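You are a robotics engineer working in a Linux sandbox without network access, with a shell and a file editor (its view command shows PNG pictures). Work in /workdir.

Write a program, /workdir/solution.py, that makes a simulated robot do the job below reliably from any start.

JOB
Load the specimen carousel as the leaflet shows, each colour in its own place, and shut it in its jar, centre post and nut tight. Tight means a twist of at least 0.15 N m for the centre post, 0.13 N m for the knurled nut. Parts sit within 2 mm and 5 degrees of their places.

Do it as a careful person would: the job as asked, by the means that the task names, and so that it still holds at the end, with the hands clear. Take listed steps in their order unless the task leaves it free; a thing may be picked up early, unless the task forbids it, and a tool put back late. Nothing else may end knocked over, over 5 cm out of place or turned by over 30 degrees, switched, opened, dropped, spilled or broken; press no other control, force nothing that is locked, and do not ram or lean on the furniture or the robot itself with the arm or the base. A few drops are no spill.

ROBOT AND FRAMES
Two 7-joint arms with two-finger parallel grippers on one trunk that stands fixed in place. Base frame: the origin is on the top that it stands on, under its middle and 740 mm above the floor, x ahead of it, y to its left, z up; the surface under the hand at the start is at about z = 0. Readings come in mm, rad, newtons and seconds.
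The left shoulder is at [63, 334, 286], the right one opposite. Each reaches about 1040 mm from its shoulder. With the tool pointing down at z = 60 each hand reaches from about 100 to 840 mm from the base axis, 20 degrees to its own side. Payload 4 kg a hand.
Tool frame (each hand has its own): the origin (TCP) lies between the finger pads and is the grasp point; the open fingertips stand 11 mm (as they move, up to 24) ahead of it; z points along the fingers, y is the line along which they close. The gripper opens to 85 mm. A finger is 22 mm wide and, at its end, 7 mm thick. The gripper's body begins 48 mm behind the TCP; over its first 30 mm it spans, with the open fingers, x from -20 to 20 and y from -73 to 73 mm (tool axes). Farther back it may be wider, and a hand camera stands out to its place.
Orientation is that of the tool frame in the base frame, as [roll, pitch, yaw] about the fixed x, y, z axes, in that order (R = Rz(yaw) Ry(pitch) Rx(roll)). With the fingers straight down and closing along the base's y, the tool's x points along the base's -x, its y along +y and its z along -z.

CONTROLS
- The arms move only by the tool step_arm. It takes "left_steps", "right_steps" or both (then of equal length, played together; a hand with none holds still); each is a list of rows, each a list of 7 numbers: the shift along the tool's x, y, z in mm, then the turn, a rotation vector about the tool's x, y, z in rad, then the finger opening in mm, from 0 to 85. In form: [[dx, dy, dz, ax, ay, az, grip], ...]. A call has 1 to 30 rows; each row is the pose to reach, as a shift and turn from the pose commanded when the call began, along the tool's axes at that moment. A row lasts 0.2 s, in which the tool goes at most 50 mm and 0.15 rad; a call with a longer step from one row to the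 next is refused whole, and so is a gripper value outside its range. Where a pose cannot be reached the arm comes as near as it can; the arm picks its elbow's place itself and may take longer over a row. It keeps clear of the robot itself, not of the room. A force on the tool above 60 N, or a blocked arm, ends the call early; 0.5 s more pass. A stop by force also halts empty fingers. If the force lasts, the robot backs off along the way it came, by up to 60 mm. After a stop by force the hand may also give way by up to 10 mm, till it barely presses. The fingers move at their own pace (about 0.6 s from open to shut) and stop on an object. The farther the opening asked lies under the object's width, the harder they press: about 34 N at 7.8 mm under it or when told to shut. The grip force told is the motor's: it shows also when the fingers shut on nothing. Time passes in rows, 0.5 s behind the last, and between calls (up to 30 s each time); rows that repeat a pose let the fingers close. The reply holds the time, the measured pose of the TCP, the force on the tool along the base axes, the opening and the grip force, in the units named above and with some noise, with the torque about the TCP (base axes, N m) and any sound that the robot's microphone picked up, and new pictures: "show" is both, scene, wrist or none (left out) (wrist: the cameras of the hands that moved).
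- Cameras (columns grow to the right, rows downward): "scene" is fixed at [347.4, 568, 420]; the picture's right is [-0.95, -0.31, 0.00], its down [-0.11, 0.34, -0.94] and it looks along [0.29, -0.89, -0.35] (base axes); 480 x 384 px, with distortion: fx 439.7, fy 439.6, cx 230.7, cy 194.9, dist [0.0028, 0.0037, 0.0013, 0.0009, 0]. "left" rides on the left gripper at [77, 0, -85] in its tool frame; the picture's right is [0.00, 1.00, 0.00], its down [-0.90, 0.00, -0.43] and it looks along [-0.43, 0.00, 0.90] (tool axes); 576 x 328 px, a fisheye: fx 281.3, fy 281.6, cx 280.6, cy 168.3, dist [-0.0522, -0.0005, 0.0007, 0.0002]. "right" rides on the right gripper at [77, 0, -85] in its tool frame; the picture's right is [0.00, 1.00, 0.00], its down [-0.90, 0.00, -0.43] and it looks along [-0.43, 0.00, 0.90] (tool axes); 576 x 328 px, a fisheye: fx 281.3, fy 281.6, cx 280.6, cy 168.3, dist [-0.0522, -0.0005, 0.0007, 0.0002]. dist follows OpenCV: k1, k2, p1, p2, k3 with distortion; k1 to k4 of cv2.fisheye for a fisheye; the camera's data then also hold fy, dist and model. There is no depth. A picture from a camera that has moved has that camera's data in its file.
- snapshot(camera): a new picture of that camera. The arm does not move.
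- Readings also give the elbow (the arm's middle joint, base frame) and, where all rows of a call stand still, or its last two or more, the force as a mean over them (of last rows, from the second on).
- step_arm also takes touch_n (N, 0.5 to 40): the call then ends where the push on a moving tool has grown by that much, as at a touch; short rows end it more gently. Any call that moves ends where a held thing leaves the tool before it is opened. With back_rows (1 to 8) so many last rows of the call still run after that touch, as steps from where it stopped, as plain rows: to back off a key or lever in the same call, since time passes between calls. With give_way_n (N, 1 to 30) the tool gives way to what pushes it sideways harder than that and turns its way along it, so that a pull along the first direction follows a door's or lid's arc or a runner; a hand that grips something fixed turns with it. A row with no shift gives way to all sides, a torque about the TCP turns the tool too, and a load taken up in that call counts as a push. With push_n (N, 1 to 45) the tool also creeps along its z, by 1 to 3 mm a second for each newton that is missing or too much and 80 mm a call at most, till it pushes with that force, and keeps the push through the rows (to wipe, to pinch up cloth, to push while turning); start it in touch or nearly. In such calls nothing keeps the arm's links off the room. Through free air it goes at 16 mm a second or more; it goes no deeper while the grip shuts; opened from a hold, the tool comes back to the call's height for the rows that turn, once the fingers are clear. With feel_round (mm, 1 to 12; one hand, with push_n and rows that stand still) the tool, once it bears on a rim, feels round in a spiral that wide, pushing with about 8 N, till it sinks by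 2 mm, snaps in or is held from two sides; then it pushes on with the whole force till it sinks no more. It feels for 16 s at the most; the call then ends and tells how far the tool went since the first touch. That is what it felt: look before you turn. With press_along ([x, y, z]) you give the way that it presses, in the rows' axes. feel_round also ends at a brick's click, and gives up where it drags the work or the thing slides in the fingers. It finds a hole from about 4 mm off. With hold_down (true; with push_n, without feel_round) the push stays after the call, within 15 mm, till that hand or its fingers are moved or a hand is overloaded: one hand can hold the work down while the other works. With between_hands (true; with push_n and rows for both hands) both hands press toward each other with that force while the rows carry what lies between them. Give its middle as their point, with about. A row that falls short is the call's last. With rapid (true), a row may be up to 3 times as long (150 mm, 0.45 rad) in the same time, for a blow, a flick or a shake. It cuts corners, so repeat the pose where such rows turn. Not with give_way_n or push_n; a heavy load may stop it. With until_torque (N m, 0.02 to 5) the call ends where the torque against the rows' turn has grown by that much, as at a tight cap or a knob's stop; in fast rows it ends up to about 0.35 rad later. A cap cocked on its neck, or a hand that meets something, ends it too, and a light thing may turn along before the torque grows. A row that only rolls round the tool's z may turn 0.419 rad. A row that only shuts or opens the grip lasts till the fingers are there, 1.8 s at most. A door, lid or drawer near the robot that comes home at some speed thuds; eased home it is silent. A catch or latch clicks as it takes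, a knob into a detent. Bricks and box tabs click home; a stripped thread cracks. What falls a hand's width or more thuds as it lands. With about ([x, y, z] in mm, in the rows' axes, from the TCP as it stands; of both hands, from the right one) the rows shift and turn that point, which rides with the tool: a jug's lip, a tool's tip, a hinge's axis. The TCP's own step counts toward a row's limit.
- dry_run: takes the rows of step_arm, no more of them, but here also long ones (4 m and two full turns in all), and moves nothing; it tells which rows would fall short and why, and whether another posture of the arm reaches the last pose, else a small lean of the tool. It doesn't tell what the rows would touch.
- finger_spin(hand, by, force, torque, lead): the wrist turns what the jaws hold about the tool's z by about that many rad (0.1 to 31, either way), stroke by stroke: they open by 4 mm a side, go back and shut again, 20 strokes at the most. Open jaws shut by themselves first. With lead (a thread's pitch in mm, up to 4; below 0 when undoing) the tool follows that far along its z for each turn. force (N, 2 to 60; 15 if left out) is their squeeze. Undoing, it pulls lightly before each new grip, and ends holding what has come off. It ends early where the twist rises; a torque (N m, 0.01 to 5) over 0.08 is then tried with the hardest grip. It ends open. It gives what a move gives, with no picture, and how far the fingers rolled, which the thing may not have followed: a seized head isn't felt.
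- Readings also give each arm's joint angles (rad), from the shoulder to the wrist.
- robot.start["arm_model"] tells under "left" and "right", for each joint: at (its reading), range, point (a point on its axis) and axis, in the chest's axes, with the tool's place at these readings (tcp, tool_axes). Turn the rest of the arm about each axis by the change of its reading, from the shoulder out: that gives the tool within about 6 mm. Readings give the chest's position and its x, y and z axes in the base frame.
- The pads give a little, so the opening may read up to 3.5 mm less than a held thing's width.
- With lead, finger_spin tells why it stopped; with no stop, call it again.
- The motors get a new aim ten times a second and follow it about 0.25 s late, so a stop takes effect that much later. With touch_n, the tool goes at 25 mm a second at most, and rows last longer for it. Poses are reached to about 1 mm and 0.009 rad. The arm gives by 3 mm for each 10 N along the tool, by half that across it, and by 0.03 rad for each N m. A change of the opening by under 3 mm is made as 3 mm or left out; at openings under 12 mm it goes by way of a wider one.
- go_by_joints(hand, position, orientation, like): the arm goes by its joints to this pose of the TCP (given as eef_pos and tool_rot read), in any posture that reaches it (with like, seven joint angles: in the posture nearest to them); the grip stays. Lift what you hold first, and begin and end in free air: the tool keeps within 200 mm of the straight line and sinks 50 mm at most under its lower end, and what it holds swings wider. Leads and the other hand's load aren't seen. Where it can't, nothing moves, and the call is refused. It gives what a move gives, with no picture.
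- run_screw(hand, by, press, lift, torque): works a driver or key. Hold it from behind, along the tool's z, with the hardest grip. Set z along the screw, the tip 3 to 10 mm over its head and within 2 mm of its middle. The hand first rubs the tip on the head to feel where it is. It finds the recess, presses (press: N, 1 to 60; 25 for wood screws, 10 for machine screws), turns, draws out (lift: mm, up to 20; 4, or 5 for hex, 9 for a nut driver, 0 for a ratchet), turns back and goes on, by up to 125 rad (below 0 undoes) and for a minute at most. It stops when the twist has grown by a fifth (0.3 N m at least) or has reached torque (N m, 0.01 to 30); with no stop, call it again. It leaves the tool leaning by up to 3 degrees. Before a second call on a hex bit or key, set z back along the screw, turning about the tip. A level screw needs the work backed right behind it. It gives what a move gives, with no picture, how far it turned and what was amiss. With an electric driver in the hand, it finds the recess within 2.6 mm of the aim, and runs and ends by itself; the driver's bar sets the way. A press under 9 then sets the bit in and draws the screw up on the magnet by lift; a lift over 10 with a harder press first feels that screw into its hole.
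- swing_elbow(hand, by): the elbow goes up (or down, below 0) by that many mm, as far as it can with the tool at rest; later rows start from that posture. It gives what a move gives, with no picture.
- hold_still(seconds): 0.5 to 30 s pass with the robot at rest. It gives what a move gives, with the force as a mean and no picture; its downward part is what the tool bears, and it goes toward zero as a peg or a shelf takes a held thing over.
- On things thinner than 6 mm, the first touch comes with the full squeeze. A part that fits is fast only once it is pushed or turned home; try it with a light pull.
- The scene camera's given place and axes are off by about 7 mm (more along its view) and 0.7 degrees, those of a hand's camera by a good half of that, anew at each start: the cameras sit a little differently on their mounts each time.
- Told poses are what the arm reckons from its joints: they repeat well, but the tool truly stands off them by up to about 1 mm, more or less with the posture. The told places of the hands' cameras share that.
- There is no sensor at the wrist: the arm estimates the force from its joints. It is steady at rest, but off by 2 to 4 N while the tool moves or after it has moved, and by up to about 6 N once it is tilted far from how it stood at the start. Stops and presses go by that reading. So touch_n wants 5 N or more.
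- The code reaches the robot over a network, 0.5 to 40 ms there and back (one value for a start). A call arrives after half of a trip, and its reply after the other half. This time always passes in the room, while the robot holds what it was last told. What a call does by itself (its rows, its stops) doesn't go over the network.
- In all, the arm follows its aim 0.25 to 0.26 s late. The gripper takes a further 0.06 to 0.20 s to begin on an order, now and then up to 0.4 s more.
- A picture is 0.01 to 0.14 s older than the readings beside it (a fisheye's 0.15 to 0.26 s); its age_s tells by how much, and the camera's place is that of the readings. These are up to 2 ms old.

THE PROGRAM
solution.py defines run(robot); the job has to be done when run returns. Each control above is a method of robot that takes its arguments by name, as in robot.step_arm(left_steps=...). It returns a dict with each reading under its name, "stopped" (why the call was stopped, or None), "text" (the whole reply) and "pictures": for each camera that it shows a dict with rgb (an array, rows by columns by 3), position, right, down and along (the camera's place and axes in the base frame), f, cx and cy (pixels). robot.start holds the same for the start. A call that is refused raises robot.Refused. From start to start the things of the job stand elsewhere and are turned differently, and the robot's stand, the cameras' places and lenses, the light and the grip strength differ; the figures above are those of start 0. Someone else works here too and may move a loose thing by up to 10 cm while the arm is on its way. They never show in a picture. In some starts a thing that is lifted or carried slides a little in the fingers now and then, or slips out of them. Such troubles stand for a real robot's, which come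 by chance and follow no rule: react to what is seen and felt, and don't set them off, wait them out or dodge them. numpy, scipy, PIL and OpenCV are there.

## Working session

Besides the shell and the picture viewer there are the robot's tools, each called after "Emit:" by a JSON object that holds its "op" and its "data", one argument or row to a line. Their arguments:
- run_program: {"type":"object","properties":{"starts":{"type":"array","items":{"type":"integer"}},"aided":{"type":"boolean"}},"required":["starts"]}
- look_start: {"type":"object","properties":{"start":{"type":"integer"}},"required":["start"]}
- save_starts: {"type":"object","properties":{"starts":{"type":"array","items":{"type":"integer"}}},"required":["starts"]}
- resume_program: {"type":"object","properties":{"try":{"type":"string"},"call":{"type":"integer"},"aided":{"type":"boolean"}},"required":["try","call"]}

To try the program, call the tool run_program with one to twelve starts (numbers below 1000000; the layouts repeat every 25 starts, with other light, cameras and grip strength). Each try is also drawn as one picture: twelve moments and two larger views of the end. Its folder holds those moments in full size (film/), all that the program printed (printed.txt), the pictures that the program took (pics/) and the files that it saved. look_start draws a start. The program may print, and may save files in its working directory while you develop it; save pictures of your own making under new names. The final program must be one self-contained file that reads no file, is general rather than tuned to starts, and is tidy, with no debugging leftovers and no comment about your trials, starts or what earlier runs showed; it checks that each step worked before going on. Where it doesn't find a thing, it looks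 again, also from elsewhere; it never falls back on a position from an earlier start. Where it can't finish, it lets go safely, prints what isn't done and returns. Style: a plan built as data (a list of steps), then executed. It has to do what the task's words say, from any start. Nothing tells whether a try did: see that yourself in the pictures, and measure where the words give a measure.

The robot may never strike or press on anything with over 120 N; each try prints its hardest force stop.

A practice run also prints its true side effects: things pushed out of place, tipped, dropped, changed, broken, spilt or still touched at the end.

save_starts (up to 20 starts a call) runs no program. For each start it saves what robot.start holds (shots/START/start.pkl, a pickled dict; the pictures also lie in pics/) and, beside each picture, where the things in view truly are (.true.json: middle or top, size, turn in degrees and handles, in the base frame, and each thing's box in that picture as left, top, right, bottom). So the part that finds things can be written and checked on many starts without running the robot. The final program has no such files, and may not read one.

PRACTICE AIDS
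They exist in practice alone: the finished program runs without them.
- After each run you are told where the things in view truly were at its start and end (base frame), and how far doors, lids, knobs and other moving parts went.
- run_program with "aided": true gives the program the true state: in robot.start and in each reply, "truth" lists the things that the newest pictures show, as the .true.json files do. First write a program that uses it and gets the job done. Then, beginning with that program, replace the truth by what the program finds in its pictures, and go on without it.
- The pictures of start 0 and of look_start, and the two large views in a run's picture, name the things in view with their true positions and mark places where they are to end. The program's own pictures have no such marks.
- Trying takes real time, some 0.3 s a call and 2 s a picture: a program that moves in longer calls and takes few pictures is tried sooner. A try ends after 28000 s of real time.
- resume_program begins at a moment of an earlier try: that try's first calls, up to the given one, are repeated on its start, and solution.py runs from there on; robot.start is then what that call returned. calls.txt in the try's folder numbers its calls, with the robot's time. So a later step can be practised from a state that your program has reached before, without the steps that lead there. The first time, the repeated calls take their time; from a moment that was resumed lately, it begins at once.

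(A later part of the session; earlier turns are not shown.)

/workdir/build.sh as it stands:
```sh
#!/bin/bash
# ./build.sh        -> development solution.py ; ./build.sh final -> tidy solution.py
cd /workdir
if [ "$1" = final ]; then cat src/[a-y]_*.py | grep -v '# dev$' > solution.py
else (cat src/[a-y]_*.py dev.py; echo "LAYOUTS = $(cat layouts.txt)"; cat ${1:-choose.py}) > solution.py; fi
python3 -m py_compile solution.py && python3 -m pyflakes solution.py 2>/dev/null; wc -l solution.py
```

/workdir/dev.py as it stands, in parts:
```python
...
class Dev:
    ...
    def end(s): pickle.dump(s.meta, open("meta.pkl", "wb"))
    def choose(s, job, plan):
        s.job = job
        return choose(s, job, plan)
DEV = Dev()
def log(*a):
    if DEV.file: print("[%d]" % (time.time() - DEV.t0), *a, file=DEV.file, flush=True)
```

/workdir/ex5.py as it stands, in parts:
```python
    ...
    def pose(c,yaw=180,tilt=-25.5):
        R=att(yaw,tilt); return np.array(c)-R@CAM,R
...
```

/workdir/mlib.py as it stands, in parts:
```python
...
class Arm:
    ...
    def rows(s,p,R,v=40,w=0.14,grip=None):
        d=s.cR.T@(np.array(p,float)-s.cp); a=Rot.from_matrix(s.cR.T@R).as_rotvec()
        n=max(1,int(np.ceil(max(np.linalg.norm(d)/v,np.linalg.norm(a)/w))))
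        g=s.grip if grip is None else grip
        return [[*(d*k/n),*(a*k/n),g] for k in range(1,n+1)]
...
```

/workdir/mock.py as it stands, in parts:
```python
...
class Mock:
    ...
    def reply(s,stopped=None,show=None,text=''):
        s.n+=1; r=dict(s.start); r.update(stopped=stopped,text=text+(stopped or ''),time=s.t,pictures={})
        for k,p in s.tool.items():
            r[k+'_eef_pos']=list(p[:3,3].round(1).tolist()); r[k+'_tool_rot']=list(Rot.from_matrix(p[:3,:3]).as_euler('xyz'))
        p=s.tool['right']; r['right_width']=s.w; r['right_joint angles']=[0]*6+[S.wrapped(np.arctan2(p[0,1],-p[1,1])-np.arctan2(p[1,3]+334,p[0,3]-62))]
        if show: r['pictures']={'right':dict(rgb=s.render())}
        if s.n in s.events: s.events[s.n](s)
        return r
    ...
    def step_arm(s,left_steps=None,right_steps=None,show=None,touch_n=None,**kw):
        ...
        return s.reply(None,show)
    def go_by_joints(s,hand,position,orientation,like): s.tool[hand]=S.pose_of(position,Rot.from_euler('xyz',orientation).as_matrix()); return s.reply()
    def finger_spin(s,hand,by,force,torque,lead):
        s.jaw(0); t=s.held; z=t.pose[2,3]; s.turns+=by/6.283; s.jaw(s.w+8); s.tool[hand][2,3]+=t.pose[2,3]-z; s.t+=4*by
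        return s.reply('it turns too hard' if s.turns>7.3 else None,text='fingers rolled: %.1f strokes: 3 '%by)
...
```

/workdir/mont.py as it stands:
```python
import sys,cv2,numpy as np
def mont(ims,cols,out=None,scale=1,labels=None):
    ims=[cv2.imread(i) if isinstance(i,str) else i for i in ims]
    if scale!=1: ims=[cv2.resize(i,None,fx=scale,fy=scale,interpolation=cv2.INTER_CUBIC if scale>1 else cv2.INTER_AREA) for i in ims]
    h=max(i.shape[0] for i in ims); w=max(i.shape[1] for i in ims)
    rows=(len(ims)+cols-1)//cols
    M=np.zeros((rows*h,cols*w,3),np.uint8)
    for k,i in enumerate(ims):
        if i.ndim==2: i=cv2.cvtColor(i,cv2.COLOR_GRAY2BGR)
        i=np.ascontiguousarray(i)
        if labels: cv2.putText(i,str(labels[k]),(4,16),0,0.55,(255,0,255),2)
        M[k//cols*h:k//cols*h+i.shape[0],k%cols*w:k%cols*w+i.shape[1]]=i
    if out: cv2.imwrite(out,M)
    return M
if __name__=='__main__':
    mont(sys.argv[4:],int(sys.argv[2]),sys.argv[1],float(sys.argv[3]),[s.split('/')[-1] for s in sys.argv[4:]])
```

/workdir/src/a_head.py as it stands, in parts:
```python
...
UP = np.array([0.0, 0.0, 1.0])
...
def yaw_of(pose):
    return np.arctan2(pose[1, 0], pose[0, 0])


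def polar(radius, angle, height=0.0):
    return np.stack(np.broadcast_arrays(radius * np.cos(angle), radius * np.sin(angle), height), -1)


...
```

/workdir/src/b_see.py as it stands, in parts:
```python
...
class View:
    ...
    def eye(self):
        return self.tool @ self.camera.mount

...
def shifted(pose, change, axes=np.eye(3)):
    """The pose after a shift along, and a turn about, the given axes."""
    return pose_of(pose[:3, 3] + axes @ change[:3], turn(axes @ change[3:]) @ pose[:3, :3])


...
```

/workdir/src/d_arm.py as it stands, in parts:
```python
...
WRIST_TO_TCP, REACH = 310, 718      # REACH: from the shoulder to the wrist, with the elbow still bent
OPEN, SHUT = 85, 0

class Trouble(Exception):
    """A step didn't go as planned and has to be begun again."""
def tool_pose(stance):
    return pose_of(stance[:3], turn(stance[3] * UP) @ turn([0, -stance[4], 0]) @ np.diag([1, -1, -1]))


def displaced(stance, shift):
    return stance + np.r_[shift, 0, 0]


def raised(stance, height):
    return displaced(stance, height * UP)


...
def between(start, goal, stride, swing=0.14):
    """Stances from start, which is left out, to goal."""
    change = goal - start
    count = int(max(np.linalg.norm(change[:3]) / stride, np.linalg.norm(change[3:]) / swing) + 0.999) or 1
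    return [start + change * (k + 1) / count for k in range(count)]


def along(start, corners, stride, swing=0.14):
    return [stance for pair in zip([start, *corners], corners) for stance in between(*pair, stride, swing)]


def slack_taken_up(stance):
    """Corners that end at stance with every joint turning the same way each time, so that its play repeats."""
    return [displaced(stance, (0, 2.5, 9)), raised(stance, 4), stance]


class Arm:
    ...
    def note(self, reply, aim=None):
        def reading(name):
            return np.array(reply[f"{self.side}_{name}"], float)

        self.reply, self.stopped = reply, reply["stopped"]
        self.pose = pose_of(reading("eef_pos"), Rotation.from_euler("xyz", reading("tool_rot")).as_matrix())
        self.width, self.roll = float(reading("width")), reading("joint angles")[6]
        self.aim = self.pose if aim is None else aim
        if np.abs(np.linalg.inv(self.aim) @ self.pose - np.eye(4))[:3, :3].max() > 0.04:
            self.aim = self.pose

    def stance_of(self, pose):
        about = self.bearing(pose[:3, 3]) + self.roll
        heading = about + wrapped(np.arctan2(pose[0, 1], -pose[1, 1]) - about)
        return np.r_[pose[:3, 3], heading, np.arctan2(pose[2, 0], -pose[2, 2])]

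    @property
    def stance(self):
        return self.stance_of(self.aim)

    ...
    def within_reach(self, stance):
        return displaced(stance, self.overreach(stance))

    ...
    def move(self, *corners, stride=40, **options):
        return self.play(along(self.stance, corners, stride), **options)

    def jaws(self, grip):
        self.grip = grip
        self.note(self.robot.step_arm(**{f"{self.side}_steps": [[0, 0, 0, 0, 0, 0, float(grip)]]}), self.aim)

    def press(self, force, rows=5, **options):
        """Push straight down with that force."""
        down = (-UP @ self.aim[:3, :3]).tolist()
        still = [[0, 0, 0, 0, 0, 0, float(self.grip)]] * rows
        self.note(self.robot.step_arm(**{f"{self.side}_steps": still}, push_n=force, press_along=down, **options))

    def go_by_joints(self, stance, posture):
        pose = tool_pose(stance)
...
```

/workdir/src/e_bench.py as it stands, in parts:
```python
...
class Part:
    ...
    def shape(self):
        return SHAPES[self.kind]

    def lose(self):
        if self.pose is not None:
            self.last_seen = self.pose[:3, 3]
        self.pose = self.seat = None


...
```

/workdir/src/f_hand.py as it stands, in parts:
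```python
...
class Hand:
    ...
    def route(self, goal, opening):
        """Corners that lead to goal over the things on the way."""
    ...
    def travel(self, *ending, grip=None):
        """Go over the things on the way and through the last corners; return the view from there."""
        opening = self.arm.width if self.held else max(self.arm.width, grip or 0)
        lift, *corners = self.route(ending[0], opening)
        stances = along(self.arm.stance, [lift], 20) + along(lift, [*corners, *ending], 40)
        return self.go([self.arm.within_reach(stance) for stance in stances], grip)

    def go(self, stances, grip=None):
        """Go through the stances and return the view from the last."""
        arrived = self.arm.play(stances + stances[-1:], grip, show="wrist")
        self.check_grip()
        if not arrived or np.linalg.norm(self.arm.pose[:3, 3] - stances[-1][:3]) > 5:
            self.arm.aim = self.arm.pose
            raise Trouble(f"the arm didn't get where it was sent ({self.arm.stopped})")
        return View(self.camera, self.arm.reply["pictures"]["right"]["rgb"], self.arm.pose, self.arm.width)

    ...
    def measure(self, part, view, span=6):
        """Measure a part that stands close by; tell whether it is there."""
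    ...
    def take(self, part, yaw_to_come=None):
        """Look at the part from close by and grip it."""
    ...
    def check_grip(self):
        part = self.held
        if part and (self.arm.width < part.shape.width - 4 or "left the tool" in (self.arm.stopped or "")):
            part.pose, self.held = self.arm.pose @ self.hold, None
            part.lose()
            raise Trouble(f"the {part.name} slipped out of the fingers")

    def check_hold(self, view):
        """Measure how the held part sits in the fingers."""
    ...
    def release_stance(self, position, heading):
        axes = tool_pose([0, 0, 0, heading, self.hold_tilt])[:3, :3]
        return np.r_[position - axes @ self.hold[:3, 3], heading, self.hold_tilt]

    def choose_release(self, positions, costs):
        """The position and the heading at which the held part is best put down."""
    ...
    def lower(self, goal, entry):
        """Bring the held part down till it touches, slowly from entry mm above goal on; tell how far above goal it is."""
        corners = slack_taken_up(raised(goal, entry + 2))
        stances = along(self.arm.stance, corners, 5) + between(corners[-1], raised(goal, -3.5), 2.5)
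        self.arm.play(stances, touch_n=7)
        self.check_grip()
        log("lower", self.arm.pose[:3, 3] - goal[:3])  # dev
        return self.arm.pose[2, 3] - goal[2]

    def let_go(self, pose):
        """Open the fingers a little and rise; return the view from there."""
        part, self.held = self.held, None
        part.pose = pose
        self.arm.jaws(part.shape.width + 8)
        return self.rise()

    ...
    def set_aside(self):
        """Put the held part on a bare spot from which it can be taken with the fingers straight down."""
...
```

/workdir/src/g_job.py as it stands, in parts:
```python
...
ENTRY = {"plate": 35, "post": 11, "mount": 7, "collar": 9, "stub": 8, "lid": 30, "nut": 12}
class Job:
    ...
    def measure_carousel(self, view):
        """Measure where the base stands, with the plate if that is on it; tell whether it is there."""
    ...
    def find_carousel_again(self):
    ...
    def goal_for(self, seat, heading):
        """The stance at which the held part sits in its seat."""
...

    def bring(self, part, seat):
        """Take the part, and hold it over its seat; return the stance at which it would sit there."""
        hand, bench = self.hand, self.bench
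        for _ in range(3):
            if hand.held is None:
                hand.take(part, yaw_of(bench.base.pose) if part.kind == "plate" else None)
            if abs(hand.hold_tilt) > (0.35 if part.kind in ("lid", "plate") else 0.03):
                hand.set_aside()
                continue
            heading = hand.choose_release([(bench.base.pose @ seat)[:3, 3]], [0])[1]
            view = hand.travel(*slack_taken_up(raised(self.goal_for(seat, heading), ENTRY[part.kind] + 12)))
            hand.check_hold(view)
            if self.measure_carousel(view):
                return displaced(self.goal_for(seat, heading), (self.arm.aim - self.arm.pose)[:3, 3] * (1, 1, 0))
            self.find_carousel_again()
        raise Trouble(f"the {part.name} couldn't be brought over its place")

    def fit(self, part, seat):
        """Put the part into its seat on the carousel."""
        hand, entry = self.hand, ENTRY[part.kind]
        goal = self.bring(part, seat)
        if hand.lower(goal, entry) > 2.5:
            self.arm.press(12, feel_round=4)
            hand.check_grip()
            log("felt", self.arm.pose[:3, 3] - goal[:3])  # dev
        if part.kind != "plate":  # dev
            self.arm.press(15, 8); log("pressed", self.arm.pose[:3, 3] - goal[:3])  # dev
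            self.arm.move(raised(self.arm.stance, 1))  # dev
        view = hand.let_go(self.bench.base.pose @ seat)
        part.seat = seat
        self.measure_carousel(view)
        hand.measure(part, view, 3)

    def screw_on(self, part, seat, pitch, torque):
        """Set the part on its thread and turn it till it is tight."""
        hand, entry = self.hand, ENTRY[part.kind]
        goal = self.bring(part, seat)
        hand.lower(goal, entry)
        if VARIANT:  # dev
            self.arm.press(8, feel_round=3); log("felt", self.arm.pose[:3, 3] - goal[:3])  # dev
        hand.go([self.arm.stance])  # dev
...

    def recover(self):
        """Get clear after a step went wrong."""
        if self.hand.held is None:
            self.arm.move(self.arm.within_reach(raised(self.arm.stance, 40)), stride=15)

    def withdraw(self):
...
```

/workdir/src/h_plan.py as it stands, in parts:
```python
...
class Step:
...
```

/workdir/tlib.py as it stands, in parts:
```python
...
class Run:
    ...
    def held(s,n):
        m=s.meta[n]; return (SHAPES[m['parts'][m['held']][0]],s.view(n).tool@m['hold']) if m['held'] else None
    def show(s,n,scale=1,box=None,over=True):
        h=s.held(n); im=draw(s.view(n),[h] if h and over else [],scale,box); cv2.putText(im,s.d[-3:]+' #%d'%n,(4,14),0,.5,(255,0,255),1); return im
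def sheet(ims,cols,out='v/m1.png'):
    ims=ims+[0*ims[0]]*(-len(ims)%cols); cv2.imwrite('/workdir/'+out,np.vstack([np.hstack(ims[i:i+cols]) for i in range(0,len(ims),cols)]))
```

View /workdir/v/m2.png

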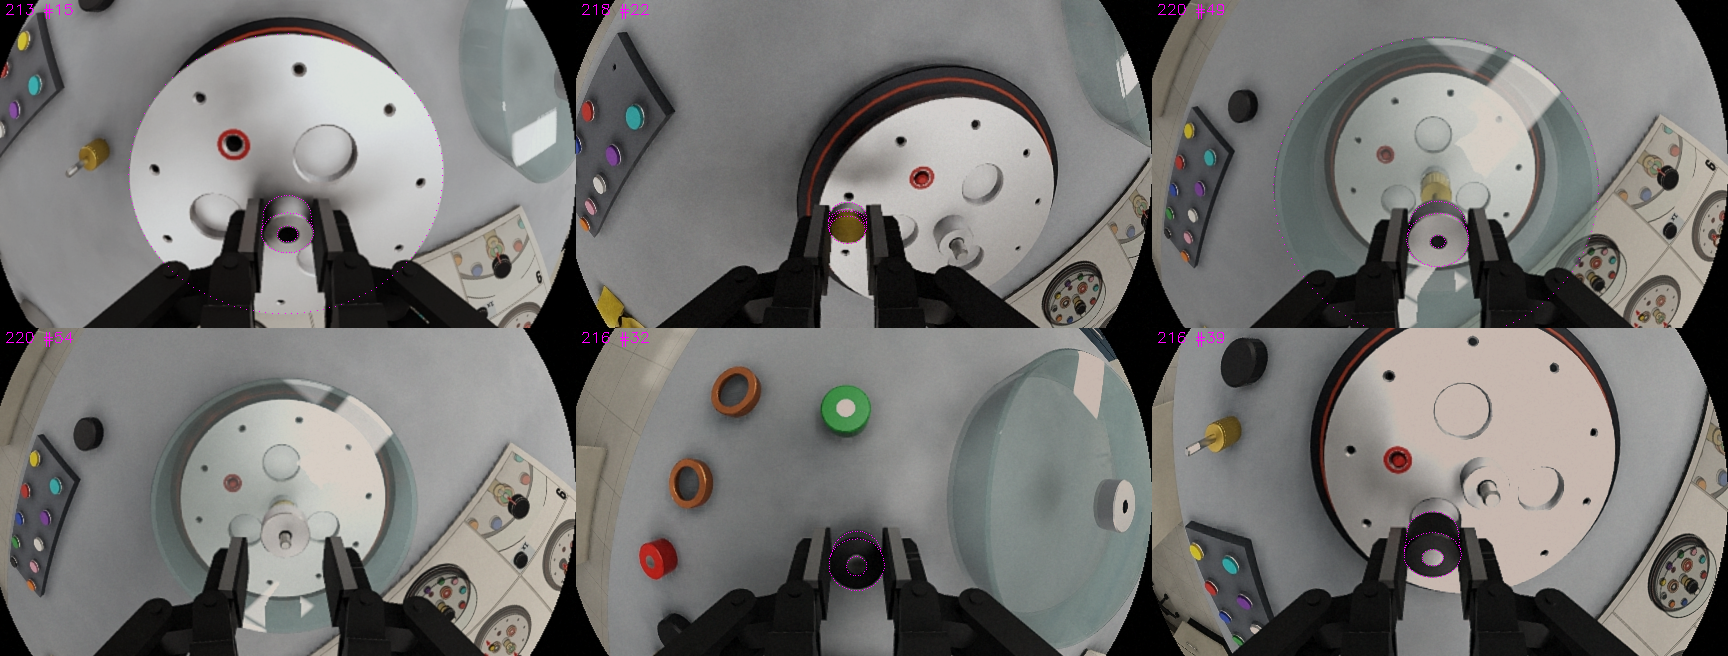

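```bash
cd /workdir
python3 - <<'EOF'
import re
def sub(f,a,b):
    s=open(f).read(); assert a in s,(f,a); open(f,'w').write(s.replace(a,b))
sub('src/d_arm.py','''        self.aim = self.pose if aim is None else aim
        if np.abs(np.linalg.inv(self.aim) @ self.pose - np.eye(4))[:3, :3].max() > 0.04:
            self.aim = self.pose
''','''        self.aim = self.pose if aim is None else aim

    def true_up(self):
        """In free air the tool stands where it was told to, so let the one inform the other."""
        shift = (self.pose - self.aim)[:3, 3]
        twist = Rotation.from_matrix(self.pose[:3, :3] @ self.aim[:3, :3].T).as_rotvec()
        share = 1 if np.linalg.norm(shift) > 2.5 or np.linalg.norm(twist) > 0.02 else 0.25
        self.aim = shifted(self.aim, share * np.r_[shift, twist])
''')
sub('src/d_arm.py','''push_n=force, press_along=down, **options))
''','''push_n=force, press_along=down, **options))
        self.aim = shifted(self.pose, np.r_[-GIVE * force * UP, 0, 0, 0])
''')
sub('src/d_arm.py','OPEN, SHUT = 85, 0','GIVE = 0.35                         # mm that the arm gives for each newton\nOPEN, SHUT = 85, 0')
sub('src/f_hand.py','''        if not arrived or np.linalg.norm(self.arm.pose[:3, 3] - stances[-1][:3]) > 5:
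            self.arm.aim = self.arm.pose
''','''        self.arm.true_up()
        if not arrived or np.linalg.norm(self.arm.pose[:3, 3] - stances[-1][:3]) > 15:
''')
sub('src/f_hand.py','''        corners = slack_taken_up(raised(goal, entry + 2))
        stances = along(self.arm.stance, corners, 5) + between(corners[-1], raised(goal, -3.5), 2.5)
''','''        aimed = displaced(goal, (self.arm.aim - self.arm.pose)[:3, 3] * (1, 1, 0))
        corners = slack_taken_up(raised(aimed, entry + 2))
        stances = along(self.arm.stance, corners, 5) + between(corners[-1], raised(aimed, -3.5), 2.5)
''')
sub('src/f_hand.py','''        log("lower", self.arm.pose[:3, 3] - goal[:3])  # dev
        return self.arm.pose[2, 3] - goal[2]
''','''        log("lower", self.held.name, self.arm.pose[:3, 3] - goal[:3], "comp", aimed[:2] - goal[:2])  # dev
        return self.arm.pose[2, 3] - goal[2]

    def insert(self, goal, entry, depth):
        """Lower the held part; if it stops more than depth above goal, feel for the way in. Tell whether it went in."""
        if self.lower(goal, entry) > depth:
            self.arm.press(10, feel_round=4)
            self.check_grip()
            self.arm.move(self.arm.stance_of(self.arm.pose))
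            log("felt", self.arm.pose[:3, 3] - goal[:3])  # dev
        return self.arm.pose[2, 3] - goal[2] <= depth
''')
s=open('src/g_job.py').read()
a=s.index('    def bring('); b=s.index('    def recover(')
s=s[:a]+'''    def bring(self, part, seat):
        """Take the part and hold it over its seat; return the stance at which it would sit there."""
        hand, bench = self.hand, self.bench
        for _ in range(4):
            if hand.held is None:
                hand.take(part, yaw_of(bench.base.pose) if part.kind == "plate" else None)
            if abs(hand.hold_tilt) > (0.35 if part.kind in ("lid", "plate") else 0.03):
                hand.set_aside()
                continue
            heading = hand.choose_release([(bench.base.pose @ seat)[:3, 3]], [0])[1]
            hover = raised(self.goal_for(seat, heading), ENTRY[part.kind] + 12)
            if part.kind == "plate":
                hover = displaced(hover, polar(-20, hover[3]))      # so that the red ring shows beside it
            view = hand.travel(*slack_taken_up(hover))
            hand.check_hold(view)
            if self.measure_carousel(view):
                return self.goal_for(seat, heading)
            self.find_carousel_again()
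        raise Trouble(f"the {part.name} couldn't be brought over its place")

    def leave(self, part, seat):
        """Let go of the part and see that it sits in its seat."""
        view = self.hand.let_go(self.bench.base.pose @ seat)
        part.seat = seat
        if not (self.measure_carousel(view) and self.hand.measure(part, view, 3)
                and np.linalg.norm((part.pose - self.bench.base.pose @ seat)[:3, 3]) < 2):
            part.lose()
            raise Trouble(f"the {part.name} doesn't sit in its place")

    def fit(self, part, seat):
        """Put the part into its seat on the carousel."""
        if not self.hand.insert(self.bring(part, seat), ENTRY[part.kind], 2.5):
            raise Trouble(f"the {part.name} didn't go in")
        self.leave(part, seat)

    def screw_on(self, part, seat, pitch, torque):
        """Set the part on its thread and turn it till it is tight."""
        if not self.hand.insert(self.bring(part, seat), ENTRY[part.kind], 7):
            raise Trouble(f"the {part.name} didn't go onto its thread")
        for _ in range(4):
            self.arm.note(self.robot.finger_spin(hand="right", by=18, force=15, torque=torque, lead=pitch))
            log("spun", repr(self.arm.stopped))  # dev
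            if "stopped" in self.arm.reply["text"]:
                break
        self.arm.grip = self.arm.width
        DEV.twist_test(self)  # dev
        self.leave(part, seat)

'''+s[b:]
s=s.replace('''        if self.hand.held is None:
            self.arm.move(self.arm.within_reach(raised(self.arm.stance, 40)), stride=15)
''','''        self.arm.move(self.arm.within_reach(raised(self.arm.stance, 40)), stride=15)
''')
open('src/g_job.py','w').write(s)
sub('dev.py','''    def choose(''','''    def twist_test(s, job):
        arm = job.arm; w = arm.width
        def tz(n=6): return np.mean([s.robot.hold_still(seconds=0.5)["right_ft_torque"][2] for _ in range(n)])
        if VARIANT != "twist": return
        st = arm.stance
        if arm.roll < -2.3: arm.move(st + [0, 0, 0, 1.0, 0]); st = arm.stance
        t0 = tz(); arm.jaws(0); t1 = tz(); out = []
        for a in (0.03, 0.1, 0.3):
            arm.move(st - [0, 0, 0, a, 0]); out.append((a, round(float(st[3] - arm.stance_of(arm.pose)[3]), 3), round(tz(), 3)))
        arm.jaws(w); log("twist open %.3f shut %.3f" % (t0, t1), out, "open %.3f" % tz())
    def choose(''')
EOF
cat > choose.py <<'EOF'
VARIANT = 0
def drop_test(job, part, seat):
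    hand, arm = job.hand, job.arm; rng = np.random.default_rng(DEV.n)
    hand.take(part)
    goal = raised(hand.release_stance((job.bench.base.pose @ seat)[:3, 3], arm.stance[3]), ENTRY[part.kind] + 21)
    lift, *corners = hand.route(goal, arm.width)
    st = [arm.within_reach(x) for x in along(arm.stance, [lift], 20) + along(lift, [*corners, goal], 40)]
    k = int(rng.integers(1, len(st) - 1)); st = st[:k + 3]; inv = np.linalg.inv(arm.aim); rows = []
    for i, x in enumerate(st):
        d = inv @ tool_pose(x); rows.append([*d[:3, 3].tolist(), *Rotation.from_matrix(d[:3, :3]).as_rotvec().tolist(), 0.0 if i < k else part.shape.width + 10.0])
    arm.note(job.robot.step_arm(right_steps=rows), tool_pose(st[-1])); arm.grip = rows[-1][6]; arm.true_up()
    hand.held = None; at = st[min(k + 1, len(st) - 1)][:3]; part.pose = None
    log("DROP", part.name, "row", k, "at", st[k][:3], at)
    hand.travel(np.r_[at[:2], 150, 0, 0.1], grip=OPEN)
def look_all(job):
    c = job.bench.base.pose[:3, 3]
    for x, y, h in ((0, 0, 0), (0, 0, 1.3), (0, 130, 1.3), (0, 130, -1), (-40, 260, 0), (110, 0, 0), (110, 0, -1.2)):
        job.hand.travel(job.arm.within_reach(np.r_[c[0] + x, c[1] + y, 125, h, 0]), grip=OPEN)
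def choose(s, job, plan):
    global VARIANT
    of = lambda *kinds: [st for st in plan if not st.arguments or st.arguments[0].kind in kinds]
    if s.layout in (0, 20): return of("plate", "stub")
    if s.layout in (1, 2):
        rest = [st for st in plan if st.arguments and st.arguments[0].kind in (("stub",) if s.layout == 1 else ("stub", "mount", "collar", "nut", "post"))]
        return of("plate") + [Step("drop", drop_test, st.arguments[:2]) for st in rest] + [Step("look", look_all)]
    if s.layout in (3, 4): VARIANT = "twist"
    return plan
EOF
sed -i "s/    def go_by_joints(s,hand/    def hold_still(s,seconds): return s.reply()\n    def go_by_joints(s,hand/" mock.py
./build.sh; for s in 2 3; do python3 mock.py $s 2>&1 | tail -8 | cut -c1-600; done
```

```text
1334 solution.py
MOCK hand hits stub black call 110
MOCK hand hits stub black call 110
MOCK hand hits stub black call 111
MOCK hand hits stub black call 112
The carousel is loaded and shut in its jar.
calls 131 time 320
plate 0.0; centre post 8.0; black mount 298.8; red mount 81.9; green mount 39.8; black mount's collar 132.1; red mount's collar 112.3; green mount's collar 166.1; yellow stub 45.4; black stub 150.5; orange stub 190.1; blue stub 222.5; white stub 39.2; red stub 80.4; teal stub 116.8; pink stub 196.1; green stub 112.6; purple stub 262.4; lid 287.9; knurled nut 200.1; 
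real 29
screw the centre post tight: the centre post didn't go onto its thread
screw the centre post tight: the centre post didn't go onto its thread
screw the centre post tight: the centre post didn't go onto its thread
screw the centre post tight: the centre post didn't go onto its thread
Not done: screw the centre post tight; put the black mount in its place; put the red mount in its place; put the green mount in its place; put the black mount's collar in its place; put the red mount's collar in its place; put the green mount's collar in its place; put the yellow stub in its place; put the black stub in its place; put the orange stub in its place; put the blue stub in its place; put the white stub in its place; put the red stub in its place; put the teal stub in its place; put the pink stub in its place; put the green stub in its place; put the purple stub in its place; put th
calls 51 time 92
plate 0.0; centre post 131.4; black mount 181.3; red mount 229.0; green mount 353.4; black mount's collar 212.9; red mount's collar 187.6; green mount's collar 244.8; yellow stub 226.6; black stub 248.5; orange stub 326.8; blue stub 390.7; white stub 290.2; red stub 305.9; teal stub 414.0; pink stub 378.1; green stub 267.3; purple stub 144.2; lid 305.0; knurled nut 185.1; 
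real 18
```

```bash
cd /workdir; ls; wc -l src/*.py mock.py dev.py choose.py tlib.py; cat build.sh
```

```text
__pycache__
build.sh
camlib.py
choose.py
dev.py
ex1.py
ex2.py
ex3.py
ex4.py
ex5.py
fitlib.py
geo1.py
geo2.pkl
geo2.py
geo3.py
layouts.txt
leaf.py
mlib.py
mock.py
mont.py
pics
runs
shots
solution.py
src
start0
t1.py
t2.py
t3.py
t4.py
tlib.py
up.py
v
  144 src/a_head.py
  308 src/b_see.py
   98 src/c_find.py
  161 src/d_arm.py
   94 src/e_bench.py
  235 src/f_hand.py
  153 src/g_job.py
   69 src/h_plan.py
  127 mock.py
   44 dev.py
   27 choose.py
   51 tlib.py
 1511 total
#!/bin/bash
# ./build.sh        -> development solution.py ; ./build.sh final -> tidy solution.py
cd /workdir
if [ "$1" = final ]; then cat src/[a-y]_*.py | grep -v '# dev$' > solution.py
else (cat src/[a-y]_*.py dev.py; echo "LAYOUTS = $(cat layouts.txt)"; cat ${1:-choose.py}) > solution.py; fi
python3 -m py_compile solution.py && python3 -m pyflakes solution.py 2>/dev/null; wc -l solution.py
```

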